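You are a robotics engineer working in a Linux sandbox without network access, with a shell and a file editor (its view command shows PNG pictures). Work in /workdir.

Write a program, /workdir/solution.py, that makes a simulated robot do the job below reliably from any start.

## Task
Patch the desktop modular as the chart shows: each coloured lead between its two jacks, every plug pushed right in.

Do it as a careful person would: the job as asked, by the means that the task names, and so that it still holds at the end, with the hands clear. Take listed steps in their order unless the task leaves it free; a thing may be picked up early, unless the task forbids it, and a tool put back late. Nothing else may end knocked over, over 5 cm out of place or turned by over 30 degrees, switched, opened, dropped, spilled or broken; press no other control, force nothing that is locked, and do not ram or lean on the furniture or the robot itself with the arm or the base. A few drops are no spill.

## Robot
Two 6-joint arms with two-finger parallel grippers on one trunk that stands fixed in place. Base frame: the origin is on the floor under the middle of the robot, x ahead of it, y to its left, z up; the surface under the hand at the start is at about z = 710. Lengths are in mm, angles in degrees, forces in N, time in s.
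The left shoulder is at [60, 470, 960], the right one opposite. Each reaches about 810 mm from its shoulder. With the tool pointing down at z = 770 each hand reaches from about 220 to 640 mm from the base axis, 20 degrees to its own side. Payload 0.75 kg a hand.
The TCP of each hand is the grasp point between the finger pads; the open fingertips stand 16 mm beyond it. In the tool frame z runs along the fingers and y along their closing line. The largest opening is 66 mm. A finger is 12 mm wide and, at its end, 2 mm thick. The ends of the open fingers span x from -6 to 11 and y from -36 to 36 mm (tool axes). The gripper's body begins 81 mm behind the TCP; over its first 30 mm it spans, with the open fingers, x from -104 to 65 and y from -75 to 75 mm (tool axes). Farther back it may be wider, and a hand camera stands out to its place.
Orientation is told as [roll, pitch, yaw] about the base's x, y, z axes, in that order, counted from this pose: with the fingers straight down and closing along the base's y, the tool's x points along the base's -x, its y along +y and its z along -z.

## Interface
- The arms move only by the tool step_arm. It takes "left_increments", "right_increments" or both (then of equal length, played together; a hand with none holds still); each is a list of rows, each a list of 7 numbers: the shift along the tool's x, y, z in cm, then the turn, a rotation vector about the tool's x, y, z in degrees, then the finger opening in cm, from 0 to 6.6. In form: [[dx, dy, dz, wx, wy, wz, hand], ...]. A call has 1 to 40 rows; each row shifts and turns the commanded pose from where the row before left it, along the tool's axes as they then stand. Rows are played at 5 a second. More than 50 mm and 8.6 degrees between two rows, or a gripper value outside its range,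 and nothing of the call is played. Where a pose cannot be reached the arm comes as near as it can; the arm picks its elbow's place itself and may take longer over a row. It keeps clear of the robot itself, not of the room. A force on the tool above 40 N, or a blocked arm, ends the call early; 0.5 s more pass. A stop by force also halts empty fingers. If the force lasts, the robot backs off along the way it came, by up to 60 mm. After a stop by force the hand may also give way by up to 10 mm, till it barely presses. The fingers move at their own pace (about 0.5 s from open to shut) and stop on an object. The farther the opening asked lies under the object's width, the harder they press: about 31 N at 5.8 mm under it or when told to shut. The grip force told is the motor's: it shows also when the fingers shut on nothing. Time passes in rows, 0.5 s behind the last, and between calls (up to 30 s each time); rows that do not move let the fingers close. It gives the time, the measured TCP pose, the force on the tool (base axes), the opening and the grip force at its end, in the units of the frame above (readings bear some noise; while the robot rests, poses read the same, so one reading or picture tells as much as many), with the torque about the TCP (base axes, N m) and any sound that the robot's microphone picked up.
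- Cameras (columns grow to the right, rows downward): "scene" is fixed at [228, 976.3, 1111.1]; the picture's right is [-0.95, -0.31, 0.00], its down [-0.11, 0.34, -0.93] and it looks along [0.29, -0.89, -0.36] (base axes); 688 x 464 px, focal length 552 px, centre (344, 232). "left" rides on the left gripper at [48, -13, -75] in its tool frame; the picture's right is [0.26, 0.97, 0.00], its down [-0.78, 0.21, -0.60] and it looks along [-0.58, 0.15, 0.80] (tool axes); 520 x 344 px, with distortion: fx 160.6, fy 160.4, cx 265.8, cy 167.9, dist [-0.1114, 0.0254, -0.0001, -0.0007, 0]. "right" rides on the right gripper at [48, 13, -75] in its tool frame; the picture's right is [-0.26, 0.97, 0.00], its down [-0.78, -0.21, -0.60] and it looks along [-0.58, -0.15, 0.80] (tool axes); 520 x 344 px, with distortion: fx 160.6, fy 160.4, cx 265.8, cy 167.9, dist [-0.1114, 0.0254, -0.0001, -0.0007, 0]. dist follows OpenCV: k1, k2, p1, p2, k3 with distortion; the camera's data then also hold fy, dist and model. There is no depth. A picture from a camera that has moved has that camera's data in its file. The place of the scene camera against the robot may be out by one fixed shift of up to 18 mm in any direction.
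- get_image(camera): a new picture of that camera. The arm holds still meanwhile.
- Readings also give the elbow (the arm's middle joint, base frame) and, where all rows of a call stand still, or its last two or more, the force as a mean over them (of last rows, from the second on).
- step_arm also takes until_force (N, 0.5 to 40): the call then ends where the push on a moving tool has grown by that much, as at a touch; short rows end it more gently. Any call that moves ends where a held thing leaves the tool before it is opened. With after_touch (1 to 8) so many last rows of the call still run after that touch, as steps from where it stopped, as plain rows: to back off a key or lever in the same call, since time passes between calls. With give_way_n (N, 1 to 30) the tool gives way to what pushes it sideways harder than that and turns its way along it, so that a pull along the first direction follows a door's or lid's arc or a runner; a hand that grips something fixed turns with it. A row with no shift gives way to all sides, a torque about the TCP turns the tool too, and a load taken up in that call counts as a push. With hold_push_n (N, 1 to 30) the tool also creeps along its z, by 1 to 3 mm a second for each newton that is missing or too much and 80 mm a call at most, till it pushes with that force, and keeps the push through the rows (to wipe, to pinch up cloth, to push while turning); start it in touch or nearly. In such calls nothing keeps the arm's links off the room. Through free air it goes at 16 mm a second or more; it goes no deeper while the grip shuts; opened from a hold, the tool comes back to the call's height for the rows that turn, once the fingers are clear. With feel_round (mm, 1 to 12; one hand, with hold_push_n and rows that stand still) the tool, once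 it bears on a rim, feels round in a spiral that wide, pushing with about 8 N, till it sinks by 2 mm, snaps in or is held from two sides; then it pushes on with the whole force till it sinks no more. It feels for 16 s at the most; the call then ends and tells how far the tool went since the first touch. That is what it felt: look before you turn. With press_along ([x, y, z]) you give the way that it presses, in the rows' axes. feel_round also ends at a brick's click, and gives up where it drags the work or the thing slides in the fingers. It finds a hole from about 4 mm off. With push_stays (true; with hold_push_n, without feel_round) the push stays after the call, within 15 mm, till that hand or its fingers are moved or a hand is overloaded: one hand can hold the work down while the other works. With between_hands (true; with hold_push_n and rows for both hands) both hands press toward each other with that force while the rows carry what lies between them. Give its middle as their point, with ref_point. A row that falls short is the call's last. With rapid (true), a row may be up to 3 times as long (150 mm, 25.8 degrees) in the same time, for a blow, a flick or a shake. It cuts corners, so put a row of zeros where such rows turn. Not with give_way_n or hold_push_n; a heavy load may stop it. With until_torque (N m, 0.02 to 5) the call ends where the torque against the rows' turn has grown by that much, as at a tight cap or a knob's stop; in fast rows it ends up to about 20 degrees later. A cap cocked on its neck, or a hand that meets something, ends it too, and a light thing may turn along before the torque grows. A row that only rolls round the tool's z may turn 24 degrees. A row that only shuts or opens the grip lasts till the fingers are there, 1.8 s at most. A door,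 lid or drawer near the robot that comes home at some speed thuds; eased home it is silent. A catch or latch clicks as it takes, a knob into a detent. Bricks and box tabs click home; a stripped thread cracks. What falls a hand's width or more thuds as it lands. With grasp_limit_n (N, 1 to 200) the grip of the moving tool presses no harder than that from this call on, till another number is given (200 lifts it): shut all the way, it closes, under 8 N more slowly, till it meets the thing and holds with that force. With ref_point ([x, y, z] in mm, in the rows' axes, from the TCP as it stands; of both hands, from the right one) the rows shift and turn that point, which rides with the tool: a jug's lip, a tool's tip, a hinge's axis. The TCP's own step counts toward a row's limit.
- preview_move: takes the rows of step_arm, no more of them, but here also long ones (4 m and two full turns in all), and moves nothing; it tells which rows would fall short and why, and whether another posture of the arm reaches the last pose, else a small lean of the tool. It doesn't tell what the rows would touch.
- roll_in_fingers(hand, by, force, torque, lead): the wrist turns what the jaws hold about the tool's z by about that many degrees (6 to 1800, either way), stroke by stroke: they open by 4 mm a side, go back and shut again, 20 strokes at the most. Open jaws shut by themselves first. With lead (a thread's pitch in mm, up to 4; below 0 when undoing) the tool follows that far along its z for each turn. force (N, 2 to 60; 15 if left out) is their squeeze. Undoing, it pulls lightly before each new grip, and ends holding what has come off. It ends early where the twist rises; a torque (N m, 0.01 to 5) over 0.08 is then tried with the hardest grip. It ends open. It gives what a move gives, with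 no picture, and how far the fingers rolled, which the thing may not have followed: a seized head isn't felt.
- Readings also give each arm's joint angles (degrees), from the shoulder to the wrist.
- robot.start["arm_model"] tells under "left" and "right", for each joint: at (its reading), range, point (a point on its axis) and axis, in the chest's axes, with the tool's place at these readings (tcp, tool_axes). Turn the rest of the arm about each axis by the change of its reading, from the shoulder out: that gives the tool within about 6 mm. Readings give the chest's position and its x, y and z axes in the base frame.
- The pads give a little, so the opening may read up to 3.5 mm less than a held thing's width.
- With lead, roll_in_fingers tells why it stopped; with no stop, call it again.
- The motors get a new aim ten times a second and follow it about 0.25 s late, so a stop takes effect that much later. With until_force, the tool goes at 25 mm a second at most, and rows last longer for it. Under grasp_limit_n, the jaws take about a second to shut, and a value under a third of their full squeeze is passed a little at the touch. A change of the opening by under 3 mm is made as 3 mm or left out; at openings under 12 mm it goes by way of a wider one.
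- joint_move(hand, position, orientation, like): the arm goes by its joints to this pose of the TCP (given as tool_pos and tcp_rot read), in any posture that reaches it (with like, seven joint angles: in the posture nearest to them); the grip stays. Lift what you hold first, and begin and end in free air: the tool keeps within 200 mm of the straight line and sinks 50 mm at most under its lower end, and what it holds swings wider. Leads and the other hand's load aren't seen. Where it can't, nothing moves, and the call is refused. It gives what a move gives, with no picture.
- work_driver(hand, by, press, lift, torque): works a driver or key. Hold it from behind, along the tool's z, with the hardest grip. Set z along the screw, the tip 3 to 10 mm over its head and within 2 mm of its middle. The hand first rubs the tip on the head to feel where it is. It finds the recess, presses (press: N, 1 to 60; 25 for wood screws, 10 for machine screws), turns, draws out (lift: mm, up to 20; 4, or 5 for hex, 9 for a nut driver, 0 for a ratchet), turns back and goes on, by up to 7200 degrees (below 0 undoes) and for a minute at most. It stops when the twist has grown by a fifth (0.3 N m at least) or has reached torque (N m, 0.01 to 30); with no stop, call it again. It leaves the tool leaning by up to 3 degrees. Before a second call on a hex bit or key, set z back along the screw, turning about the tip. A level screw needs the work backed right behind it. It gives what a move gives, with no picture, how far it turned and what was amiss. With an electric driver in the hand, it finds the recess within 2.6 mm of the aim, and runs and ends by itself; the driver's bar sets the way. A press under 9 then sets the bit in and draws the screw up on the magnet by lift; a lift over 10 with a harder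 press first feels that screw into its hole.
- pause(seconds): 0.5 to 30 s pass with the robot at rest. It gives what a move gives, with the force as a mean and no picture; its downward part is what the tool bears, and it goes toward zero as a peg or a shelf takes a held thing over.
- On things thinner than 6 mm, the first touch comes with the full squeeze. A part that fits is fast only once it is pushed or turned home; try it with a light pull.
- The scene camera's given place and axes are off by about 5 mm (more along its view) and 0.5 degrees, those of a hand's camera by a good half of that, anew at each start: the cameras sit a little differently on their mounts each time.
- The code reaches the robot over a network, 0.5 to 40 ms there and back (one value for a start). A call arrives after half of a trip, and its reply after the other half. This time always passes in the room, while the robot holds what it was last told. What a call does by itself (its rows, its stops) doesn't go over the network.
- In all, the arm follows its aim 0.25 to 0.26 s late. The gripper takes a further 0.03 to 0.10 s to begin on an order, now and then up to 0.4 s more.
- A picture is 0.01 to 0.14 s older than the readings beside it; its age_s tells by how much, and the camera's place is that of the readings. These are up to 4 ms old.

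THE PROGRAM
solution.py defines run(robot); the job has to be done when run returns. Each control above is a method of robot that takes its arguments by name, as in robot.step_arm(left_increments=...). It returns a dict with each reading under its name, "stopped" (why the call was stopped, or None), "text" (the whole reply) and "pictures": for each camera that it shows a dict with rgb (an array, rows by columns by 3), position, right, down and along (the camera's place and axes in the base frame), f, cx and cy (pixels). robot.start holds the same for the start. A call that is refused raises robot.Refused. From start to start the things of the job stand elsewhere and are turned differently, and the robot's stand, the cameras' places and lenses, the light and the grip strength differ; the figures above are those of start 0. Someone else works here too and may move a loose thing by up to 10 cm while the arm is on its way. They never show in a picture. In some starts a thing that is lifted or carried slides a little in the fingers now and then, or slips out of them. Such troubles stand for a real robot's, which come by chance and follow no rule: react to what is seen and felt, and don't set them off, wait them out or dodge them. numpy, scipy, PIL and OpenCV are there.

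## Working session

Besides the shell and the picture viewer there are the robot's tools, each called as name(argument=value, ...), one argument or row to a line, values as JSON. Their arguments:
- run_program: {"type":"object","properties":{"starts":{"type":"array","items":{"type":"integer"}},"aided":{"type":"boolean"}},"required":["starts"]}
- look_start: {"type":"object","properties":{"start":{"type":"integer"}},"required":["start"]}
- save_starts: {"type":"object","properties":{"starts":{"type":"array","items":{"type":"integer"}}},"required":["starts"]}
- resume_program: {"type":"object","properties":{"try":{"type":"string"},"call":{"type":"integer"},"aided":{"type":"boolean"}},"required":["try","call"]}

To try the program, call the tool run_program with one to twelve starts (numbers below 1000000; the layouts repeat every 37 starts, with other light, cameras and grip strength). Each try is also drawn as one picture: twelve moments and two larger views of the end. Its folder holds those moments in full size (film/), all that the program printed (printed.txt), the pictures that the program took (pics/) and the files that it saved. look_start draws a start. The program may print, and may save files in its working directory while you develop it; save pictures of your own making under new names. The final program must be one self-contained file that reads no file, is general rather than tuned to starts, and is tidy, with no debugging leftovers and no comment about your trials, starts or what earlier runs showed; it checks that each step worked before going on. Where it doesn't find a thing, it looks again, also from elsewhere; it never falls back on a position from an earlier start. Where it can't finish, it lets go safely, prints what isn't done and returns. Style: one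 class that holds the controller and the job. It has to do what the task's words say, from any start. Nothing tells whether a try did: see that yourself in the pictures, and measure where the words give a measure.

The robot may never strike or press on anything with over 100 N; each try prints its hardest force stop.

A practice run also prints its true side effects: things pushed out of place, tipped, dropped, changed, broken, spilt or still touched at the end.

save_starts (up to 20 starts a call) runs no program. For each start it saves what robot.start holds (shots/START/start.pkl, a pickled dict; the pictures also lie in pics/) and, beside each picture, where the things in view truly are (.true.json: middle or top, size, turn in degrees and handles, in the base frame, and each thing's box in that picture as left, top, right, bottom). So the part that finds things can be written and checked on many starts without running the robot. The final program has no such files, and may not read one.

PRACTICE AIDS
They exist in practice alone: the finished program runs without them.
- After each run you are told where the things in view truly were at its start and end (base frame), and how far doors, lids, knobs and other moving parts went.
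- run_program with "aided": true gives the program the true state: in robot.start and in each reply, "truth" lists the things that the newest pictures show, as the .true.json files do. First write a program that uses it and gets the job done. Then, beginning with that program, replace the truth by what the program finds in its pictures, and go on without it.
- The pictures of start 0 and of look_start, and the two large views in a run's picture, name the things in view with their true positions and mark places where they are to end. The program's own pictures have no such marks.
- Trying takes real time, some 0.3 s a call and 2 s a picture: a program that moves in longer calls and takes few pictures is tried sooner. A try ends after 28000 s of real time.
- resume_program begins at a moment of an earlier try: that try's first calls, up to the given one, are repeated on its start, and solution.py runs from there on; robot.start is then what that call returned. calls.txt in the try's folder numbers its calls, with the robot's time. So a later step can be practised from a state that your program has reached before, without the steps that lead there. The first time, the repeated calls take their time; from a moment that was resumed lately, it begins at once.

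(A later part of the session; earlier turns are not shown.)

```bash
cd /workdir; cat src/10_head.py src/20_vision.py
```

```text
"""Patch a desktop modular as its chart shows, with two arms and their hand cameras.

Lengths are in mm, angles in degrees, forces in N, all in the robot's base frame.
A pose is a pair (position, matrix whose columns are the axes).
A jack is a pair (column from the left, row from the back).
"""
import collections
import functools
import itertools
import warnings
from types import SimpleNamespace

import cv2
import numpy as np
from scipy import ndimage
from scipy.optimize import least_squares
from scipy.spatial.transform import Rotation

HANDS = ("left", "right")
SIDE = {"left": 1, "right": -1}
OTHER = {"left": "right", "right": "left"}
UP = np.array([0.0, 0.0, 1.0])

# The arms. The left one is the mirror image of the right one.
SHOULDER = np.array([60.0, -470.0, 960.0])
UPPER_ARM = np.array([59.55, 0.0, 300.0])
FOREARM, HAND_LENGTH = 300.0, 199.7
JOINT_RANGE = np.array([[-175, 175], [-104, 70], [2, 178], [-175, 175], [-105, 126], [-175, 175]], float)
MIRROR = np.diag([1.0, -1.0, 1.0])
FLANGE = np.array([[0.0, 0.0, 1.0], [0.0, 1.0, 0.0], [-1.0, 0.0, 0.0]])
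TOOL_DOWN = np.diag([-1.0, 1.0, -1.0])
WIDE_OPEN = 66.0
# How far a motor's aim has to lead its joint to bear the weight, and how much more to overcome friction.
WEIGHT_LAG = np.array([0.0, -1.15, -0.4, 0.0, 0.0, 0.0])
FRICTION_LAG = np.array([0.15, 0.88, 0.38, 0.24, 0.26, 0.15])
# The motors act like springs, in N m for each degree that a joint lags.
STIFFNESS = np.array([1.0, 4.8, 4.2, 1.3, 1.9, 1.0])
# Likely size of an arm's errors: six joint offsets, then the shift and the turn of its camera.
ERROR_SIZE = np.array([1.2, 1.0, 1.0, 2.5, 2.0, 2.5, 3, 3, 4, 0.3, 0.3, 0.3])

# The modular, in its own frame: the origin lies on the panel amid the jacks.
JACKS = [(column, row) for column in range(6) for row in range(3)]
JACK_PLACES = np.array([[(1 - row) * 42.0, (2.5 - column) * 62.0, 0.0] for column, row in JACKS])
KNOB_PLACES = np.array([[90.0, (2.5 - column) * 62.0, 0.0] for column in range(6)])
BEFORE_JACKS = KNOB_PLACES * [0, 1, 1] - [84, 0, 0]
CASE_LOW, CASE_HIGH = np.array([-72.0, -202.0, -60.0]), np.array([127.0, 202.0, 3.0])
PANEL_LOW, PANEL_HIGH = np.array([-70.0, -187.0]), np.array([124.0, 187.0])
CASE_HEIGHT = 34.0
DESK_Z = 710.0
STAND_LOW, STAND_HIGH = np.array([-400.0, -750.0, 0.0]), np.array([200.0, 750.0, 835.0])
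DESK_LOW, DESK_HIGH = np.array([270.0, -700.0]), np.array([810.0, 700.0])


def turn(vector):
    """Matrix of a rotation vector."""
    return cv2.Rodrigues(np.radians(np.asarray(vector, float)))[0]


def turn_vector(matrix):
    return Rotation.from_matrix(matrix).as_rotvec(degrees=True)


def about_x(angle):
    return turn([angle, 0, 0])


def about_y(angle):
    return turn([0, angle, 0])


def about_z(angle):
    return turn([0, 0, angle])


def unit(vector):
    vector = np.asarray(vector, float)
    return vector / np.maximum(np.linalg.norm(vector, axis=-1, keepdims=True), 1e-9)


def length(vector):
    return np.linalg.norm(vector, axis=-1)


def heading(vector):
    return np.degrees(np.arctan2(vector[1], vector[0]))


def wrap(angle):
    return (angle + 180) % 360 - 180


def swing(start, end):
    """The smallest rotation that takes one direction to another."""
    axis = np.cross(unit(start), unit(end))
    return turn(unit(axis) * np.degrees(np.arctan2(length(axis), unit(start) @ unit(end))))


def arm_frames(hand, joints):
    """Elbow, wrist, TCP and tool axes at six joint angles."""
    axes = about_z(joints[0]) @ about_y(joints[1])
    elbow = SHOULDER + axes @ UPPER_ARM
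    axes = axes @ about_y(joints[2] - 90)
    wrist = elbow + FOREARM * axes[:, 0]
    axes = axes @ about_x(joints[3]) @ about_y(joints[4]) @ about_x(joints[5]) @ FLANGE
    tcp = wrist + HAND_LENGTH * axes[:, 2]
    if hand == "left":
        return MIRROR @ elbow, MIRROR @ wrist, MIRROR @ tcp, MIRROR @ axes @ MIRROR
    return elbow, wrist, tcp, axes


def forward(hand, joints):
    return arm_frames(hand, joints)[2:]


def inverse(hand, position, axes, spare_reach=6.0, spare_angle=5.0):
    """The postures that reach a pose, with something to spare."""
    if hand == "left":
        position, axes = MIRROR @ position, MIRROR @ axes @ MIRROR
    wrist = position - HAND_LENGTH * axes[:, 2] - SHOULDER
    span, upper = length(wrist), length(UPPER_ARM)
    if not 120 < span < upper + FOREARM - spare_reach:
        return []
    rise = np.degrees(np.arcsin(wrist[2] / span))
    at_shoulder = np.degrees(np.arccos((upper ** 2 + span ** 2 - FOREARM ** 2) / (2 * upper * span)))
    at_wrist = np.degrees(np.arccos((FOREARM ** 2 + span ** 2 - upper ** 2) / (2 * FOREARM * span)))
    waist = heading(wrist)
    shoulder = 90 - rise - at_shoulder - np.degrees(np.arctan2(UPPER_ARM[0], UPPER_ARM[2]))
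    elbow = 90 - rise + at_wrist - shoulder
    rest = (about_z(waist) @ about_y(shoulder + elbow - 90)).T @ axes @ FLANGE.T
    bend = np.degrees(np.arccos(np.clip(rest[0, 0], -1, 1)))
    first = np.degrees(np.arctan2(rest[1, 0], -rest[2, 0]))
    last = np.degrees(np.arctan2(rest[0, 1], rest[0, 2]))
    postures = [np.array([waist, shoulder, elbow, first, bend, last]),
                np.array([waist, shoulder, elbow, wrap(first + 180), -bend, wrap(last + 180)])]
    return [q for q in postures
            if np.all(q > JOINT_RANGE[:, 0] + spare_angle) and np.all(q < JOINT_RANGE[:, 1] - spare_angle)]


def posed(hand, joints, position, axes):
    """The posture with a pose, next to a posture that nearly has it."""
    joints = np.array(joints, float)

    def offset(pose, origin):
        return np.concatenate([pose[0] - origin[0], 170 * cv2.Rodrigues(pose[1] @ origin[1].T)[0][:, 0]])

    for _ in range(3):
        now = forward(hand, joints)
        slopes = 10 * np.column_stack([offset(forward(hand, joints + change), now) for change in 0.1 * np.eye(6)])
        joints += np.linalg.solve(slopes.T @ slopes + 0.05 * np.eye(6), slopes.T @ offset((position, axes), now))
    return joints


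def tool_point(hand, joints, point):
    tcp, axes = forward(hand, joints)
    return tcp + axes @ point


def lead_per_newton(hand, joints, point):
    """How far each motor's aim has to lead for a point of the tool to push with 1 N along each base axis."""
    slopes = [tool_point(hand, joints + change, point) - tool_point(hand, joints - change, point) for change in np.eye(6) / 2]
    return np.degrees(slopes) / 1000 / STIFFNESS[:, None]


def placed(hand, joints, position, point=(0, 0, 0), tolerance=1.0):
    """The posture with the same wrist angles that brings a point of the tool nearest to a position."""
    joints = np.array(joints, float)
    for _ in range(8):
        now = tool_point(hand, joints, point)
        if length(position - now) < tolerance:
            break
        slopes = np.column_stack([tool_point(hand, joints + change, point) - now for change in np.eye(6)[:3]])
        joints[:3] += np.clip(np.linalg.solve(slopes.T @ slopes + 0.1 * np.eye(3), slopes.T @ (position - now)), -15, 15)
        joints[:3] = np.clip(joints[:3], [-170, -95, 22], [170, 65, 170])
    return joints


def rows_needed(start, end, stride, twist):
    """How many rows of a length and an angle lie between two poses."""
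    return max(length(end[0] - start[0]) / stride, length(turn_vector(start[1].T @ end[1])) / twist)


def paced(hand, way, stride):
    """Postures along a way, evenly spaced and at most a stride apart."""
    poses = [forward(hand, joints) for joints in way]
    marks = np.cumsum([0] + [1e-6 + rows_needed(*pair, stride, 7) for pair in zip(poses, poses[1:])])
    stops = np.linspace(0, marks[-1], int(marks[-1]) + 2)
    return np.column_stack([np.interp(stops, marks, angles) for angles in np.transpose(way)])


def finger_section(opening, z):
    """Corners of the cut through one finger at a depth z along the tool."""
    back = np.clip((16 - z) / 64, 0, 1)
    xs = (-6 - 16 * back, 7 + 21 * back)
    ys = (opening / 2, opening / 2 + 2.5 + 22 * back)
    return np.array([[x, y, z] for x in xs for y in ys])


def block(xs, ys, zs):
    return np.array(list(itertools.product(xs, ys, zs)), float)


@functools.lru_cache
def finger_points(opening):
    corners = np.concatenate([finger_section(opening, z) for z in range(16, -70, -7)])
    one = np.concatenate([corners, corners * [0, 1, 1]])
    return np.concatenate([one, one @ MIRROR])


BODY_POINTS = np.concatenate([
    block((-28, 0, 27), np.arange(-50, 51, 10), (-68, -79, -90)),
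    block((-17, 0, 17), (-75, -63, 63, 75), (-68, -79, -90)),
    block((-100, -88, -74, -60), (-21, -7, 7, 21), (-96,)),
    block((-104, -82, -60), (-21, -7, 7, 21), (-108, -120, -132)),
    block((45, 55, 65), (-24, -12, 0, 12, 24), (-74, -85, -95)),
    block((-35, 0, 35), (-35, 0, 35), (-115, -140, -170, -200, -225))])


def box_distance(points, low, high):
    """Signed distance of points from a box."""
    out = np.maximum(low - points, points - high)
    return length(np.maximum(out, 0)) + np.minimum(out.max(-1), 0)


def post_distance(points, feet, radius, height):
    """Signed distance of points from the nearest of some upright posts."""
    offset = points[:, None] - feet
    out = np.stack([length(offset[..., :2]) - radius, offset[..., 2] - height], -1)
    return (length(np.maximum(out, 0)) + np.minimum(out.max(-1), 0)).min(1)


def camera_place(hand):
    return np.array([48.0, -13.0 * SIDE[hand], -74.5])


def project(view, points):
    """Pixels of points; those outside the camera's field land far off the picture."""
    local = (np.asarray(points, float) - view.position) @ view.axes
    depth = np.maximum(local[..., 2], 1e-3)
    x, y = np.clip(local[..., 0] / depth, -4, 4), np.clip(local[..., 1] / depth, -4, 4)
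    r2 = x * x + y * y
    k1, k2, p1, p2, k3 = view.distortion
    radial = 1 + r2 * (k1 + r2 * (k2 + r2 * k3))
    u = x * radial + 2 * p1 * x * y + p2 * (r2 + 2 * x * x)
    v = y * radial + 2 * p2 * x * y + p1 * (r2 + 2 * y * y)
    return np.stack([u, v], -1) * view.focal + view.centre


def rays(view, pixels):
    matrix = np.array([[view.focal[0], 0, view.centre[0]], [0, view.focal[1], view.centre[1]], [0, 0, 1]])
    flat = cv2.undistortPointsIter(np.asarray(pixels, float).reshape(-1, 1, 2), matrix, view.distortion,
                                   None, None, (3, 40, 1e-6)).reshape(-1, 2)
    return unit(np.column_stack([flat, np.ones(len(flat))]) @ view.axes.T)


def pick_up(image, pixels):
    """Values of an image at a list or table of pixels; zero off the picture."""
    table = pixels.astype(np.float32).reshape(-1, pixels.shape[-2], 2)
    values = cv2.remap(image, table, None, cv2.INTER_LINEAR)
    return values.reshape(pixels.shape[:-1] + image.shape[2:])


def level_grid(low, high, z, pitch=1.0):
    x, y = np.meshgrid(np.arange(low[0], high[0], pitch), np.arange(low[1], high[1], pitch), indexing="ij")
    return np.stack([x, y, np.full_like(x, z)], -1)


def shifted(image, down, right):
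    return cv2.warpAffine(image, np.float32([[1, 0, -right], [0, 1, -down]]), image.shape[1::-1],
                          borderMode=cv2.BORDER_REPLICATE)


def find_rings(view, low, high, z):
    """Places of the bright jack rings that a picture shows in a level rectangle."""
    grid = level_grid(low, high, z)
    pixels = project(view, grid)
    bright = cv2.GaussianBlur(np.log(pick_up(view.rgb, pixels).mean(-1) + 25), (0, 0), 0.8)
    contrast = np.sort([shifted(bright, 5.5 * c, 5.5 * s) - shifted(bright, 10.5 * c, 10.5 * s)
                        for c, s in ((np.cos(a), np.sin(a)) for a in np.arange(12) * np.pi / 6)], axis=0)
    mean = contrast.mean(0)
    free = ndimage.minimum_filter(pick_up(view.free, pixels), 21, mode="constant") > 0.99
    peaks = free & (mean == ndimage.maximum_filter(mean, 9)) & (contrast[:4].mean(0) > 0.22)
    places = []
    for i, j in zip(*np.nonzero(peaks)):
        offset = [0.5 * (a - c) / min(a - 2 * b + c, -1e-6) for a, b, c in (mean[i - 1:i + 2, j], mean[i, j - 1:j + 2])]
        places.append(grid[i, j] + [*offset, 0])
    return np.array(places).reshape(-1, 3)


def match_grid(expected, bare, seen, reach):
    """Pair expected points with seen ones, allowing for a shift within reach and a little skew.

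    Nothing should be seen at the bare points. Gives the indices into both lists and the shift of the middle.
    """
    points = np.concatenate([expected, bare])
    wanted = np.arange(len(points)) < len(expected)
    basis = np.column_stack([(points - expected.mean(0)) / 100, np.ones(len(points))])
    offsets = seen[None] - points[:, None]
    best, result = 0, ([], [], np.zeros(2))
    for anchor, index in zip(*np.nonzero(length(offsets[wanted]) <= reach)):
        field = np.tile(offsets[anchor, index], (len(points), 1))
        for radius, limit in ((80, 13), (140, 11), (400, 9), (400, 5)) if reach > 10 else ((400, 3),):
            misses = length(offsets - field[:, None])
            near = wanted & (misses.min(1) < limit) & (length(points - points[anchor]) < radius)
            normal = basis[near].T @ basis[near] + np.diag([0.05, 0.05, 1e-6])
            warp = np.linalg.solve(normal, basis[near].T @ offsets[near, misses.argmin(1)[near]])
            field = basis @ warp
        left = length(offsets - field[:, None]).min(1)
        score = (np.sum(1 - np.minimum(left[near] / 5, 1) ** 2) - np.sum(left[~wanted] < 10)
                 - length(warp[2]) / reach - np.sum(warp[:2] ** 2) / 400)
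        if score > best:
            best, result = score, (np.nonzero(near)[0], misses.argmin(1)[near], warp[2])
    return result

# The chart leans back on its stand and draws the panel at full size. In its own frame
# x runs up the sheet from the desk, y to the left and z out of the sheet.
CHART_LEAN = 30.0
CHART_DOTS = np.concatenate([JACK_PLACES, KNOB_PLACES * [0.955, 1, 1]]) * 0.99 + [140, 0, 0]
CHART_LOW, CHART_HIGH = np.array([0.0, -211.0, -200.0]), np.array([304.0, 211.0, 0.0])

# Colours as (log red - log green, log blue - log green) against white.
COLOURS = {"yellow": (0.12, -0.64), "orange": (0.49, -0.45), "red": (0.66, -0.12),
           "purple": (0.27, 0.46), "blue": (-0.24, 0.36), "green": (-0.36, -0.35)}
WOOD = np.array([0.26, -0.38])

# A plug, along its axis from its middle toward its tip.
PLUG_BACK, BARREL_BACK, BARREL_MIDDLE, PLUG_TIP = -41.0, -29.0, -13.5, 40.0
BARREL_RADIUS = 7.0
GRIP_AT = -19.0
PLUG_OPENING = 26.0
PLUG_POINTS = np.arange(-40, 41, 10.0)
# How deep the tip is in a jack when the plug just stands in it, and when it is home.
STANDING, HOME = 12.0, 30.0
# How far apart a lead's plugs may be, and how near its loose end is dragged when the other end goes to a jack.
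LEAD_SPAN, LEAD_DRAG = 275.0, 245.0
# The merit of a grasp or an approach with nothing in its way.
FULL_MERIT = 1.6
HOIST_COST = 0.5


def tint(rgb):
    logs = np.log(rgb + 10)
    return np.stack([logs[..., 0] - logs[..., 1], logs[..., 2] - logs[..., 1]], -1)


def colour_map(tints, colour, wood=None):
    """From 0 to 1, how much tints are a lead's colour rather than another's, grey or wood."""
    wanted = np.array(COLOURS[colour])
    rivals = [np.array(value) for name, value in COLOURS.items() if name != colour] + [np.zeros(2)]
    ramps = [1.2 * ((tints - rival) @ (wanted - rival)) / np.sum((wanted - rival) ** 2) for rival in rivals]
    for rival in () if wood is None else (wood, 1.4 * wood):
        gap = max(length(wanted - rival), 0.15)
        ramps.append(((tints - rival) @ unit(wanted - rival) - 0.015) / (gap * np.clip(2 * gap, 0.55, 0.85)))
    return np.clip(np.min(ramps, axis=0), 0, 1).astype(np.float32)


def plug_template():
    """Sample points on and beside a plug, as (along, across, toward the camera), and their groups."""
    def on(along, radius, across):
        return [(s, x * radius, radius * np.sqrt(1 - x * x)) for s in along for x in across]

    def beside(along, across):
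        return [(s, x * side, 0) for s in along for x in across for side in (-1, 1)]

    barrel, shaft = np.linspace(-27.5, 0.5, 8), np.linspace(15, 38, 6)
    groups = {"barrel": on(barrel, 7, (-0.8, -0.4, 0, 0.4, 0.8)), "by barrel": beside(barrel, (8.5, 11)),
              "relief": on((-39, -36, -33, -31), 4, (-0.5, 0, 0.5)), "by relief": beside((-39, -36), (6.5, 9)),
              "cable": on((-44, -48, -52), 2.5, (-0.4, 0.4)), "by cable": beside((-46, -51), (5.5,)),
              "collar": on((4, 7, 10), 5, (-0.6, 0, 0.6)),
              "shaft": on(shaft, 3.2, (-0.5, 0, 0.5)), "by shaft": beside(shaft, (5.5, 7.5)) + on((43, 46), 2, (-0.5, 0.5))}
    members = np.repeat(np.eye(len(groups)), [len(group) for group in groups.values()], axis=0)
    return list(groups), np.concatenate(list(groups.values())), members / members.sum(0)


PARTS, TEMPLATE, PART_MEANS = plug_template()


def plug_outline():
    """Pairs of points just inside and just outside a plug's edges, with the weights of their paint and their metal."""
    pairs = []
    for along, radius, weights in ((np.linspace(-9, 0, 5), 7.0, (0.2, 0)), ((4.5, 7, 9.5), 5.7, (0, 0.1)),
                                   (np.linspace(18, 36, 7), 2.9, (0, 0.2))):
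        pairs += [((s, side * (radius - 0.9), 0), (s, side * (radius + 0.9), 0), np.array(weights) / 2 / len(along))
                  for s in along for side in (-1, 1)]
    for x in np.linspace(-0.6, 0.6, 5):
        rim = 7 * x, 7 * np.sqrt(1 - x * x)
        pairs += [((0.9, *rim), (2.7, *rim), (0.25 / 5, 0)), ((38.6 - x * x, 2.2 * x, 2.4), (41.0 - x * x, 2.2 * x, 2.4), (0, 0.25 / 5))]
    return [np.array(column, float) for column in zip(*pairs)]


INSIDE, OUTSIDE, EDGE_WEIGHTS = plug_outline()
PAINTED = np.array([(s, x, np.sqrt(49 - x * x)) for s in np.linspace(-27, 0.5, 12) for x in (-3.5, 0, 3.5)])
UNPAINTED = np.array([(s, x, 6) for s in (4, 6, 8) for x in (-3, 0, 3)] + [(s, 0, 1) for s in (-38, -40)]
                     + [(s, x, 0) for s in (-9, -4) for x in (-8.5, 8.5)], float)
METAL = np.array([(s, x, 2.5) for s in np.linspace(6, 38, 17) for x in (-1, 1)])
BEYOND = np.array([(s, x, 2.5) for s in np.linspace(41.5, 50, 5) for x in (-1, 1)])


def on_plugs(view, centres, axes, points):
    """Pixels of points given as (along, across, toward the camera), for many plug poses."""
    across = unit(np.cross(axes, centres - view.position))
    return project(view, centres[:, None] + points @ np.stack([axes, across, np.cross(axes, across)], 1))


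def near_plug_evidence(view, centres, axes):
    """For a plug close to the camera and above wood: how well its paint, its metal and its outline are seen."""
    painted, unpainted, metal, beyond = (pick_up(view.cues, on_plugs(view, centres, axes, points)).mean(1)
                                         for points in (PAINTED, UNPAINTED, METAL, BEYOND))
    inside, outside = (pick_up(view.contrasts, on_plugs(view, centres, axes, points)) for points in (INSIDE, OUTSIDE))
    return (painted[:, 1] - unpainted[:, 1], metal[:, 2] - 0.5 * beyond[:, 2],
            np.sum(np.tanh(1.5 * (inside - outside)) * EDGE_WEIGHTS, axis=(1, 2)))


def sample_plug(view, centres, axes):
    """For many plug poses: by part, how much of it is in sight and the mean of each of the picture's cues."""
    values = pick_up(view.cues, on_plugs(view, centres, axes, TEMPLATE))
    sight = values[..., 0] @ PART_MEANS
    means = [(values[..., k] * values[..., 0]) @ PART_MEANS / (sight + 1e-3) for k in range(1, values.shape[-1])]
    return [dict(zip(PARTS, table.T)) for table in [sight] + means]


def loose_plug_evidence(view, centres, axes):
    """How well a picture shows a painted barrel, a dark relief and a bare shaft, and how much of them it sees."""
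    sight, paint, grey, light = sample_plug(view, centres, axes)

    def seen(*parts):
        return np.minimum(2.5 * np.min([sight[part] for part in parts], axis=0), 1)

    barrel = paint["barrel"] - 0.8 * paint["by barrel"] - 0.4 * paint["collar"] - 0.3 * paint["shaft"]
    darker = 0.6 * light["barrel"] + 0.4 * np.minimum(light["by relief"], light["barrel"] + 0.4) - light["relief"]
    relief = np.tanh(darker / 0.6) + 0.6 * paint["cable"] - 0.9 * paint["by cable"] - 0.3 * paint["relief"]
    metal = (0.35 * grey["collar"] + 0.65 * grey["shaft"] - grey["by shaft"]
             + 0.5 * grey["by shaft"] * np.tanh((light["shaft"] - light["by shaft"]) / 0.4))
    return (barrel * seen("barrel", "by barrel"), relief * seen("barrel", "relief", "by relief"),
            metal * seen("collar", "shaft", "by shaft"), seen("barrel", "by barrel"))


def loose_plug_score(views, centres, axes):
    barrel, relief, metal, seen = np.sum([loose_plug_evidence(view, centres, axes) for view in views], axis=0)
    return (barrel + 0.4 * relief + 0.5 * metal) / np.maximum(seen, 0.5 * len(views) + 0.5)


def climb(score, start, spread, rounds=7, tries=160):
    """Maximise a score of many parameter sets by sampling ever closer around the best."""
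    draws = np.random.default_rng(0).standard_normal((rounds, tries, len(start)))
    draws[:, 0] = 0
    best, spread = np.array(start, float), np.array(spread, float)
    for draw in draws:
        values = best + draw * spread
        scores = score(values)
        leaders = values[np.argsort(-scores)[:tries // 10]]
        best, spread = leaders[:4].mean(0), 0.35 * spread + 0.65 * leaders.std(0)
    return best, float(score(best[None])[0])


def direction(yaw, pitch):
    yaw, pitch = np.radians(yaw), np.radians(pitch)
    return np.stack([np.cos(yaw) * np.cos(pitch), np.sin(yaw) * np.cos(pitch), np.sin(pitch) + 0 * yaw], -1)


def hold_axes(axis, outward, tilt):
    """Tool axes for holding a plug from the outward side, with the hand leaning toward its cable by a tilt."""
    sin, cos = np.sin(np.radians(tilt)), np.cos(np.radians(tilt))
    x, z = cos * axis + sin * outward, sin * axis - cos * outward
    return np.column_stack([x, np.cross(z, x), z])


def hold_at(centre, axis):
    """How a plug with about this centre and axis in the tool's frame lies between the fingers."""
    tilt = np.degrees(np.arctan2(axis[2], axis[0]))
    centre, axis = centre * [1, 0, 1], direction(0.0, tilt)
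    return SimpleNamespace(pad=centre + GRIP_AT * axis, axis=axis, centre=centre, values=np.array([tilt, 0.0, 0, 0, 0]),
                           paint=1.0, edges=1.0)


def make_hold(tilt, standing):
    """How a plug is to lie in the tool's frame when it is taken off the desk, or out of a jack."""
    reach = 8.0 if standing else 16 - (6.5 - 6 * np.sin(np.radians(abs(tilt)))) / np.cos(np.radians(tilt))
    axis = direction(0.0, tilt)
    return hold_at(reach * UP - GRIP_AT * axis, axis)


def is_firm(hold):
    """Whether a hold is good enough to put the plug in a jack with."""
    return 8 < hold.values[0] < 64 and -11 < hold.values[1] < 7 and hold.paint > 0.2 and hold.edges > 0.5
```

```bash
cd /workdir; cat src/30_class.py
```

```text
class GiveUp(Exception):
    """A step could not be done."""


class Patcher:
    """Controller of both arms, and the job."""

    def __init__(self, robot):
        self.robot = robot
        self.sounds = []
        self.halted = self.popped = False
        self.take(robot.start)
        self.command = {}
        self.lags = {hand: np.array([WEIGHT_LAG - FRICTION_LAG, WEIGHT_LAG + FRICTION_LAG]) for hand in HANDS}
        self.grip = {hand: WIDE_OPEN for hand in HANDS}
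        self.errors = {hand: np.zeros(12) for hand in HANDS}
        self.panel = np.array([410.0, 0.0, DESK_Z + CASE_HEIGHT, 0.0])
        self.ring_views = []
        self.chart = None
        self.white = {}
        self.held = {hand: None for hand in HANDS}
        self.parked = set()
        self.snagged = set()
        self.wiring = {}
        self.in_work = None
        self.standing = {}
        self.depths = {}
        self.missed = collections.Counter()
        self.seated = set()
        self.last_seen = {}
        self.failed_picks = collections.defaultdict(list)
        self.setbacks = collections.Counter()

    # ---- Where the arms are

    def read_pose(self, hand):
        axes = Rotation.from_euler("xyz", self.reading[hand + "_tcp_rot"], degrees=True).as_matrix() @ TOOL_DOWN
        return np.array(self.reading[hand + "_tool_pos"], float), axes

    def take(self, reply):
        """Keep a reply. The joint angles are refined by the pose, which is read more finely."""
        self.reading = reply
        self.read_joints = {hand: posed(hand, np.delete(reply[hand + "_joint angles"], 2), *self.read_pose(hand))
                            for hand in HANDS}
        if reply.get("heard"):
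            self.sounds.append(str(reply["heard"]))
            self.popped |= "pop" in self.sounds[-1]

    def joints(self, hand):
        return self.read_joints[hand] + self.errors[hand][:6]

    @staticmethod
    def corrected(hand, joints, offsets, position, axes):
        """A pose on the hand as read, moved to where the joint offsets put it."""
        read_tcp, read_axes = forward(hand, joints)
        true_tcp, true_axes = forward(hand, joints + offsets)
        change = true_axes @ read_axes.T
        return true_tcp + change @ (position - read_tcp), change @ axes

    def pose(self, hand):
        return forward(hand, self.joints(hand))

    def point_of(self, hand, point):
        return tool_point(hand, self.joints(hand), point)

    def force(self, hand):
        return np.array(self.reading[hand + "_ft_force"], float)

    def opening(self, hand):
        return self.reading[hand + "_opening"]

    # ---- What stands in their way

    def to_panel(self, points):
        return (points - self.panel[:3]) @ about_z(self.panel[3])

    def from_panel(self, points):
        return points @ about_z(self.panel[3]).T + self.panel[:3]

    def jack_place(self, jack):
        return self.from_panel(JACK_PLACES[JACKS.index(jack)])

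    def desk_z(self):
        return self.panel[2] - CASE_HEIGHT

    def chart_frame(self, x, y, yaw):
        return np.array([x, y, self.desk_z()]), about_z(yaw) @ about_y(CHART_LEAN - 90)

    def chart_distance(self, points):
        origin, axes = self.chart_frame(*(self.chart or (max(self.panel[0] + 140, 580), self.panel[1], 0)))
        spare = np.array([0, 0 if self.chart else 60, 0])
        return box_distance((points - origin) @ axes, CHART_LOW - spare, CHART_HIGH + spare)

    def room_distance(self, points, but=None):
        """Distance of each point from the furniture, the modular, the chart and the plugs in all jacks but one."""
        local = self.to_panel(points)
        distances = [points[:, 2] - self.desk_z(), box_distance(points, STAND_LOW, STAND_HIGH), self.chart_distance(points),
                     box_distance(local, CASE_LOW, CASE_HIGH), post_distance(local, KNOB_PLACES, 13, 20),
                     self.plug_distance(points, but)]
        return np.min(distances, axis=0)

    def plug_distance(self, points, but=None, radius=BARREL_RADIUS, rise=0.0):
        """Distance of each point from the plugs in the jacks, or from a wider space for their cables."""
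        jacks = [jack for jack in self.standing if jack != but]
        if not jacks:
            return np.full(len(points), 1000.0)
        heights = [PLUG_TIP - PLUG_BACK - self.depth_in(jack) + rise for jack in jacks]
        return post_distance(self.to_panel(points), JACK_PLACES[[JACKS.index(jack) for jack in jacks]], radius, heights)

    def depth_in(self, jack):
        return HOME if jack in self.seated else self.depths[jack]

    def clearance(self, hand, joints):
        """How far a hand and what it holds are from everything else."""
        tcp, axes = forward(hand, joints)
        hold = self.held[hand]
        load = [hold.centre + PLUG_POINTS[:, None] * hold.axis] if hold else []
        points = np.concatenate([finger_points(self.grip[hand]), BODY_POINTS] + load)
        return self.room_distance(points @ axes.T + tcp).min()

    # ---- Moving

    def play(self, hand, poses, rest=0):
        """Move the commanded pose through some poses, a row for each; tell whether it went all the way."""
        self.parked.discard(hand)
        rows, (position, axes) = [], self.command[hand]
        for end in poses + poses[-1:] * rest:
            count = int(rows_needed((position, axes), end, 48, 8.2)) + 1
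            twist = turn_vector(axes.T @ end[1]) / count
            for _ in range(count):
                rows.append(np.array([*(axes.T @ (end[0] - position) / count / 10), *twist, self.grip[hand] / 10]).tolist())
                axes = axes @ turn(twist)
            position, axes = end
        for first in range(0, len(rows), 40):
            self.take(self.robot.step_arm(**{hand + "_increments": rows[first:first + 40]}))
            self.halted = bool(self.reading["stopped"])
            if self.halted or "out of reach" in self.reading["text"]:
                self.renew_command(hand)
                return False
        self.command[hand] = poses[-1]
        return True

    def renew_command(self, hand):
        """Make an arm hold where it is, so that its commanded pose is known."""
        if not self.swing_to(hand, self.joints(hand)):
            self.command[hand] = forward(hand, self.read_joints[hand] + self.lags[hand].mean(0))

    def set_grip(self, hand, opening, rest=2):
        self.grip[hand] = opening
        return self.play(hand, [self.command[hand]], rest)

    def lag(self, hand):
        return posed(hand, self.read_joints[hand], *self.command[hand]) - self.read_joints[hand]

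    def strain(self, hand):
        """How far something holds the tool off its aim, beyond what weight and friction account for."""
        joints, lag = self.read_joints[hand], self.lag(hand)
        excess = lag - np.clip(lag, WEIGHT_LAG - FRICTION_LAG, WEIGHT_LAG + FRICTION_LAG)
        return length(forward(hand, joints + excess)[0] - forward(hand, joints)[0])

    def go(self, hand, way, stride=35.0, rest=0):
        """Follow some postures at an even pace, aiming each motor ahead by what its joint lags."""
        way = paced(hand, [self.joints(hand), *way], stride) - self.errors[hand][:6]
        lag, aims = self.lag(hand), []
        for joints, change in zip(way[1:], np.diff(way, axis=0)):
            lag = np.where(np.abs(change) * (len(way) - 1) < 0.06, lag, np.choose(change > 0, self.lags[hand]))
            aims.append(forward(hand, joints + lag))
        return self.play(hand, aims, rest)

    def learn_lags(self, hand, before):
        """After a move through free air, note how far the three big joints lag when they turn down or up."""
        now, lags = self.read_joints[hand], self.lags[hand]
        lag, moved = self.lag(hand), np.abs(now - before) > 0.1
        up = np.where(moved, now > before, lag > lags.mean(0))
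        miss = (lag - np.choose(up, lags)) * (moved | (lag < lags[0]) | (lag > lags[1])) * (np.arange(6) < 3)
        middle = np.clip(lags.mean(0) + 0.45 * miss, WEIGHT_LAG - 0.5 - FRICTION_LAG, WEIGHT_LAG + 0.5 + FRICTION_LAG)
        half = np.clip((lags[1] - lags[0]) / 2 + np.where(up, 0.1, -0.1) * miss, 0.7 * FRICTION_LAG, 1.3 * FRICTION_LAG)
        self.lags[hand] = np.array([middle - half, middle + half])

    def shift(self, hand, *changes, stride=15.0, rest=0):
        """Move the tool in straight lines without turning it."""
        way, (position, axes) = [self.joints(hand)], self.pose(hand)
        for change in changes:
            count = int(length(change) / 15) + 1
            for _ in range(count):
                position = position + change / count
                way.append(posed(hand, way[-1], position, axes))
        return self.go(hand, way[1:], stride, rest)

    def relax(self, hand):
        """Stop pressing on anything."""
        return self.play(hand, [forward(hand, self.read_joints[hand] + self.lags[hand].mean(0))])

    def creep(self, hand, point, target, wrist=None, stride=8.0):
        """Move a point of the tool by the three big joints; the wrist, which moves in jerks, is left alone unless given."""
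        goal = self.joints(hand)
        goal[3:] = goal[3:] if wrist is None else wrist
        return self.go(hand, [placed(hand, goal, target, point, 0.05)], stride)

    def guide(self, hand, point, target, wrist=None, tolerance=1.5):
        """Bring a point of the tool to a target in free air."""
        for attempt in range(4):
            before = self.read_joints[hand]
            moved = self.creep(hand, point, target, None if attempt else wrist)
            if not moved or length(self.force(hand)) > 28 or self.strain(hand) > 16:
                self.relax(hand)
                return False
            self.learn_lags(hand, before)
            miss = length((target - self.point_of(hand, point)) * [1, 1, 0.5])
            if miss < tolerance:
                break
        return miss < tolerance + 3

    def lower(self, hand, point, aim, depths, lag):
        """Lower a point of the tool through some depths below an aim until it lags; gives the depth that it reached."""
        for depth in depths:
            now = self.point_of(hand, point)
            spot = aim if now[2] > aim[2] + 1 else now
            moved = self.creep(hand, point, np.array([*spot[:2], aim[2] - depth]), stride=3)
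            reached = aim[2] - self.point_of(hand, point)[2]
            if not moved or depth - reached > lag:
                break
        return reached

    def pushing_aim(self, hand, point, goal, idle, down, side=(0, 0, 0)):
        """The command with which a point of the tool, at a nearby posture, pushes down (or up) and to a side with given forces.

        A deeper aim alone would push outward as well. The joints that need not move keep their idle lag.
        """
        lead = lead_per_newton(hand, goal, point)
        sense = np.clip((goal - self.joints(hand) + lead @ side) / 0.1, -1, 1)
        sense[1] = np.copysign(1, down)
        lag = idle + np.abs(sense) * (np.choose(sense > 0, self.lags[hand]) - idle)
        return forward(hand, goal - self.errors[hand][:6] + lag + lead @ (side - down * UP))

    def wrist_for(self, hand, point, target, axes):
        """The wrist angles that the arm needs to have the tool's axes so when a point of it is at a target."""
        return posed(hand, self.joints(hand), target - axes @ point, axes)[3:]

    def swing_to(self, hand, joints):
        """Go to a nearby posture by the joints."""
        joints = joints - self.errors[hand][:6] + self.lags[hand].mean(0)
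        position, axes = forward(hand, joints)
        with warnings.catch_warnings():
            warnings.simplefilter("ignore")
            angles = Rotation.from_matrix(axes @ TOOL_DOWN).as_euler("xyz", degrees=True)
        try:
            self.take(self.robot.joint_move(hand=hand, position=position.tolist(), orientation=angles.tolist(),
                                            like=np.insert(joints, 2, 0).tolist()))
        except self.robot.Refused:
            return False
        self.command[hand] = self.read_pose(hand) if self.reading["stopped"] else (position, axes)
        return not self.reading["stopped"]

    def way_over(self, hand, start, goal, level, back):
        """Postures that take the TCP up to a level, straight across as the wrist turns evenly, and down."""
        ends = [forward(hand, joints)[0] for joints in (start, goal)]
        tops = [end + max(level - end[2], 0) * UP for end in ends]
        count = int(max(2, np.ceil(np.abs((goal - start) / [7, 7, 7, 14, 10, 18]).max())))
        return [placed(hand, start + (goal - start) * share,
                       tops[0] + (tops[1] - tops[0]) * share - [back * np.sin(np.pi * share), 0, 0])
                for share in np.linspace(0, 1, count + 1)]

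    def follow(self, hand, way):
        """Follow some postures through free air. Where a cable may catch, go in stretches, and turn back if one does."""
        stride = 25 if self.held[hand] else 35
        way = paced(hand, [self.joints(hand), *way], stride / 3)
        places = np.array([forward(hand, joints)[0] for joints in way])
        from_plugs = self.plug_distance(places[:1])[0] < 120
        done = 0
        while done < len(way) - 1:
            wary = self.standing and (self.held[hand] or from_plugs and length(places[done] - places[0]) < 250)
            beyond = np.nonzero(length(places[done:-3] - places[done]) > 80)[0]
            end = done + beyond[0] if wary and len(beyond) else len(way) - 1
            went = self.go(hand, way[done + 1:end + 1], stride, rest=2 * (end == len(way) - 1))
            if self.halted or wary and self.strain(hand) > 16:
                self.snagged.add(hand)
                self.go(hand, way[np.abs(way - self.joints(hand)).sum(1).argmin()::-1], stride)
                return False
            if not went:
                return False
            done = end
        return True

    def travel(self, hand, goal, margin=45.0):
        """Go to a posture through free air, by the lowest way that keeps a margin. A snagged plug is not carried far."""
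        for attempt in range(3):
            start = self.joints(hand)
            if hand in self.snagged and self.held[hand] and length(forward(hand, goal)[0] - self.pose(hand)[0]) > 60:
                return False
            ways = [self.way_over(hand, start, goal, level, back)
                    for level, back in ((0, 0), (860, 0), (900, 0), (900, 50), (940, 0), (950, 70), (1000, 40), (1060, 80))]
            rooms = [min(margin + 20 * attempt, *(self.clearance(hand, joints) for joints in way)) for way in ways]
            if max(rooms) < 10:
                return False
            went = self.follow(hand, ways[int(np.argmax(rooms))] + [goal])
            if went and (np.abs(self.joints(hand) - goal).max() < 8 or self.swing_to(hand, goal)):
                return True
            if hand in self.snagged and not self.held[hand]:
                self.snagged.remove(hand)
                self.shift(hand, -50 * self.pose(hand)[1][:, 2])
        return False

    # ---- Looking

    def place_camera(self, view, errors):
        tcp, axes = view.tool = self.corrected(view.hand, view.joints, errors[:6], *view.read_tool)
        view.position, view.axes = tcp + axes @ (view.mount[0] + errors[6:9]), axes @ view.mount[1] @ turn(errors[9:])

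    def picture(self, hand):
        """A picture from a hand's camera, with its true place and the part that the fingers leave free."""
        shot = self.robot.get_image(camera=hand)["pictures"][hand]
        u, _, v = np.linalg.svd(np.array([shot["right"], shot["down"], shot["along"]], float).T)
        tcp, axes = self.read_pose(hand)
        view = SimpleNamespace(hand=hand, rgb=np.asarray(shot["rgb"], np.float32), joints=self.read_joints[hand],
                               read_tool=(tcp, axes), mount=((shot["position"] - tcp) @ axes, axes.T @ u @ v),
                               focal=np.array([shot["f"], shot.get("fy", shot["f"])]),
                               centre=np.array([shot["cx"], shot["cy"]]),
                               distortion=np.array(shot.get("dist", np.zeros(5)), float))
        self.place_camera(view, self.errors[hand])
        view.free = self.free_of_fingers(view, self.opening(hand))
        return view

    @staticmethod
    def free_of_fingers(view, opening):
        hidden = np.zeros(view.rgb.shape[:2], np.uint8)
        tcp, axes = view.tool
        for flip in (np.eye(3), MIRROR):
            for z in range(16, -70, -4):
                corners = np.concatenate([finger_section(opening, z), finger_section(opening, z - 4)])
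                if z < -42:
                    corners = np.concatenate([corners, corners + [2, 22, 0], corners + [2, 45, 0]])
                pixels = np.clip(project(view, corners @ flip @ axes.T + tcp), -2000, 2000)
                cv2.fillConvexPoly(hidden, cv2.convexHull(pixels.astype(np.int32)), 1)
        return 1 - cv2.dilate(hidden, np.ones((9, 9))).astype(np.float32)

    def look_posture(self, hand, eye, target, spins, margin=45.0):
        """A posture with the camera at the eye and the target in the free part of its picture."""
        sight = np.array([-0.12, 0.1 * SIDE[hand], 1.0])
        now = self.joints(hand)
        for spin in spins:
            axes = about_z(spin) @ TOOL_DOWN
            axes = swing(axes @ sight, target - eye) @ axes
            found = [q for q in inverse(hand, eye - axes @ camera_place(hand), axes)
                     if self.clearance(hand, q) > margin]
            if found:
                return min(found, key=lambda q: np.abs(q - now).sum())
        return None

    def look(self, hand, eye, target, spin=0.0, margin=45.0):
        """Take a picture of a target from about that eye; None if the hand can't get there."""
        self.park(OTHER[hand])
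        eye, target = np.array(eye, float), np.array(target, float)
        inward = unit((SHOULDER * [1, -SIDE[hand], 1] - eye) * [1, 1, 0])
        for back in (0, 30, 60, 100, 150):
            posture = self.look_posture(hand, eye + back * (inward + 0.3 * UP), target,
                                        [spin + more for more in (0, 20, -20, 45, -45)], margin)
            if posture is not None and self.travel(hand, posture):
                return self.picture(hand)
        return None

    def park(self, hand):
        home = np.array([330.0, 430.0 * SIDE[hand], 990.0])
        if hand not in self.parked and self.travel(hand, min(inverse(hand, home, TOOL_DOWN), key=lambda q: abs(q[3]))):
            self.parked.add(hand)

    # ---- The panel, and the arms' errors

    def match_rings(self, view, reach):
        """Match the jacks to the rings of a picture, within a reach of where they are expected."""
        self.place_camera(view, self.errors[view.hand])
        expected = self.from_panel(JACK_PLACES)
        rings = find_rings(view, expected.min(0) - reach - 60, expected.max(0) + reach + 30, self.panel[2])
        view.jacks, view.pixels = [], np.zeros((0, 2))
        if len(rings):
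            bare = self.from_panel(BEFORE_JACKS)
            jacks, matches, view.shift = match_grid(expected[:, :2], bare[:, :2], rings[:, :2], reach)
            view.jacks, view.pixels = jacks, project(view, rings[matches])
        return len(view.jacks)

    def ring_misses(self, view):
        self.place_camera(view, self.errors[view.hand])
        return project(view, self.from_panel(JACK_PLACES[view.jacks])) - view.pixels

    def adjust(self):
        """Fit the panel's place and both arms' errors to all rings seen so far."""
        def misses(values):
            self.panel, self.errors = values[:4], {"left": values[4:16], "right": values[16:]}
            priors = [self.errors[hand] / ERROR_SIZE for hand in HANDS] + [[(self.panel[2] - DESK_Z - CASE_HEIGHT) / 3]]
            return np.concatenate(priors + [self.ring_misses(view).ravel() / 0.5 for view in self.ring_views])

        start = np.concatenate([self.panel, self.errors["left"], self.errors["right"]])
        misses(least_squares(misses, start, loss="soft_l1", max_nfev=15).x)

    def learn_from(self, view):
        """Add the rings of a picture to the fit, unless they disagree with the others."""
        before = self.panel, self.errors
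        self.ring_views.append(view)
        self.adjust()
        if (self.match_rings(view, 4) >= 5 and np.all(np.abs(self.errors[view.hand]) < 5 * ERROR_SIZE)
                and all(np.median(length(self.ring_misses(seen))) < 1.0 for seen in self.ring_views)):
            return True
        self.ring_views.pop()
        self.panel, self.errors = before
        return False

    def find_panel(self, hand, offsets):
        """Look for the whole field of jacks with one hand."""
        known = bool(self.ring_views)
        middle = self.panel[:3].copy()
        for x, y in offsets:
            target = middle + [x, y * SIDE[hand], 0]
            view = self.look(hand, target + [-60, 70 * SIDE[hand], 290], target)
            if view and self.match_rings(view, 100 if known else 250) >= 16:
                if not known:
                    self.panel = self.panel + [*view.shift, 0, 0]
                if self.learn_from(view):
                    return True
        return False

    def refind_panel(self, hand):
        """Find the modular anew, by its dark top and then by its rings, in case it has been moved."""
        for y in (60, -20, 140):
            target = self.panel[:3] + [10, y * SIDE[hand], 0]
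            view = self.look(hand, target + [-50, 50 * SIDE[hand], 250], target)
            if view and self.fit_panel(view):
                return True
        return False

    def fit_panel(self, view):
        grey = (np.clip(1.5 - 2 * length(self.tints(view)) / length(WOOD), -0.5, 0.5)
                - (view.rgb.mean(-1) > np.median(view.rgb))).astype(np.float32) * view.free
        spots = level_grid((-110, -230), (165, 235), 0, 9).reshape(-1, 3)
        inside = np.clip(-box_distance(spots[:, :2], PANEL_LOW, PANEL_HIGH) / 6, -1, 1)

        def on_panels(places, points):
            cos, sin = np.cos(np.radians(places[:, 2:])), np.sin(np.radians(places[:, 2:]))
            return np.stack([places[:, :1] + points[:, 0] * cos - points[:, 1] * sin,
                             places[:, 1:2] + points[:, 0] * sin + points[:, 1] * cos, self.panel[2] + 0 * points[:, 0] * cos], -1)

        def score(places):
            return pick_up(grey + 0.5 * view.free, project(view, on_panels(places, spots))) @ inside

        before = self.panel
        places = block(np.arange(-120, 121, 15), np.arange(-120, 121, 15), (-16, -8, 0, 8, 16)) + before[[0, 1, 3]]
        place = climb(score, places[score(places).argmax()], (8, 8, 4))[0]
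        self.panel = np.insert(place, 2, before[2])
        if self.match_rings(view, 14) < 4:
            self.panel = before
            return False
        place = least_squares(lambda place: (project(view, on_panels(place[None], JACK_PLACES[view.jacks])[0]) - view.pixels).ravel(),
                              place, loss="soft_l1").x
        self.panel = np.insert(place, 2, before[2])
        if np.abs(self.panel - before).max() < 2.5 and abs(place[2] - before[3]) < 0.8:
            self.panel = before
        return True

    def calibrate(self, hand):
        """Look at the jacks from all sorts of postures to learn the errors of an arm."""
        side = np.array([1, SIDE[hand], 1])
        offsets = itertools.cycle([(x, y) for y in (0, -90, 90) for x in (20, 80, -40)])
        before = self.panel, self.errors, self.ring_views
        for _ in range(3):
            self.panel, self.errors, self.ring_views = *before[:2], list(before[2])
            if not self.find_panel(hand, itertools.islice(offsets, 9)):
                continue
            for eye, y, spin in [((-60, 90, 250), 30, -20), ((-20, 60, 190), 40, 45), ((-150, 110, 170), 60, 0),
                                 ((-110, 230, 170), 70, -60), ((20, 200, 190), 80, -110), ((-50, 110, 180), 90, -170),
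                                 ((-130, 20, 190), 20, 170), ((-70, 170, 170), 90, 100)]:
                view = self.look(hand, self.from_panel(side * eye), self.from_panel(side * [0, y, 0]), spin * SIDE[hand])
                for reach in (14, 34) if view else ():
                    if self.match_rings(view, reach) >= 6 and self.learn_from(view):
                        break
            views = [view for view in self.ring_views if view.hand == hand and self.match_rings(view, 4) >= 5]
            if len(views) >= 6:
                self.ring_views = before[2] + views
                self.adjust()
                self.white[hand] = self.panel_tint(views)
                return
        raise GiveUp(f"the {hand} arm could not be calibrated on the modular's jacks")

    def panel_tint(self, views):
        """The tint that a camera gives to the grey panel."""
        spots = self.from_panel(level_grid((-50, -170), (50, 170), 0, 4).reshape(-1, 3))
        seen = np.concatenate([pick_up(view.rgb, project(view, spots))[pick_up(view.free, project(view, spots)) > 0.99]
                               for view in views])
        return np.median(tint(seen), axis=0)

    def tints(self, view):
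        return tint(cv2.GaussianBlur(view.rgb, (0, 0), 0.6)) - self.white[view.hand]

    # ---- The chart

    def locate_chart(self, views):
        """Place of the chart, from its printed dots."""
        maps = []
        for view in views:
            dark = -np.log(view.rgb.min(-1) + 30)
            maps.append((cv2.GaussianBlur(dark, (0, 0), 1.5) - cv2.GaussianBlur(dark, (0, 0), 6)) * view.free)

        def score(places):
            yaw = np.radians(places[:, 2:])
            sheet = CHART_DOTS @ about_y(CHART_LEAN - 90).T
            dots = np.stack([places[:, :1] + sheet[:, 0] * np.cos(yaw) - sheet[:, 1] * np.sin(yaw),
                             places[:, 1:2] + sheet[:, 0] * np.sin(yaw) + sheet[:, 1] * np.cos(yaw),
                             self.desk_z() + sheet[:, 2] + 0 * yaw], -1)
            return sum(np.minimum(pick_up(dotted, project(view, dots)), 0.4).mean(1) for view, dotted in zip(views, maps))

        places = block(np.arange(120, 400, 5) + self.panel[0], np.arange(-130, 131, 5) + self.panel[1], range(-12, 13, 3))
        return tuple(climb(score, places[score(places).argmax()], (3, 3, 1.5))[0])

    def chart_wiring(self, views, place):
        """The jacks that the chart marks with each colour."""
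        origin, axes = self.chart_frame(*place)
        spots = (CHART_DOTS[:len(JACKS), None] + block((-3, 0, 3), (-3, 0, 3), (0,))) @ axes.T + origin
        seen = np.array([pick_up(view.free, project(view, spots)).min(1) > 0.99 for view in views])
        tints = np.array([pick_up(self.tints(view), project(view, spots)).mean(1) for view in views])
        tints = (tints * seen[..., None]).sum(0) / np.maximum(seen.sum(0), 1)[:, None]
        wiring = {}
        for jack, value in zip(JACKS, tints):
            if length(value) > 0.25:
                wiring.setdefault(max(COLOURS, key=lambda name: unit(COLOURS[name]) @ value), []).append(jack)
        return wiring if seen.any(0).all() and wiring and all(len(pair) == 2 for pair in wiring.values()) else None

    def read_chart(self):
        views = []
        for hand, y, z in [(hand, y, z) for y, z in ((30, 860), (-60, 890), (90, 840)) for hand in HANDS[::-1]]:
            y = self.panel[1] + y * SIDE[hand]
            view = self.look(hand, [440, y + 30 * SIDE[hand], 1010], [740, y, z])
            views += [view] if view else []
            if len(views) >= 2:
                place = self.locate_chart(views)
                wiring = self.chart_wiring(views, place)
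                if wiring:
                    self.chart = place
                    return wiring
        raise GiveUp("the chart could not be read")
```

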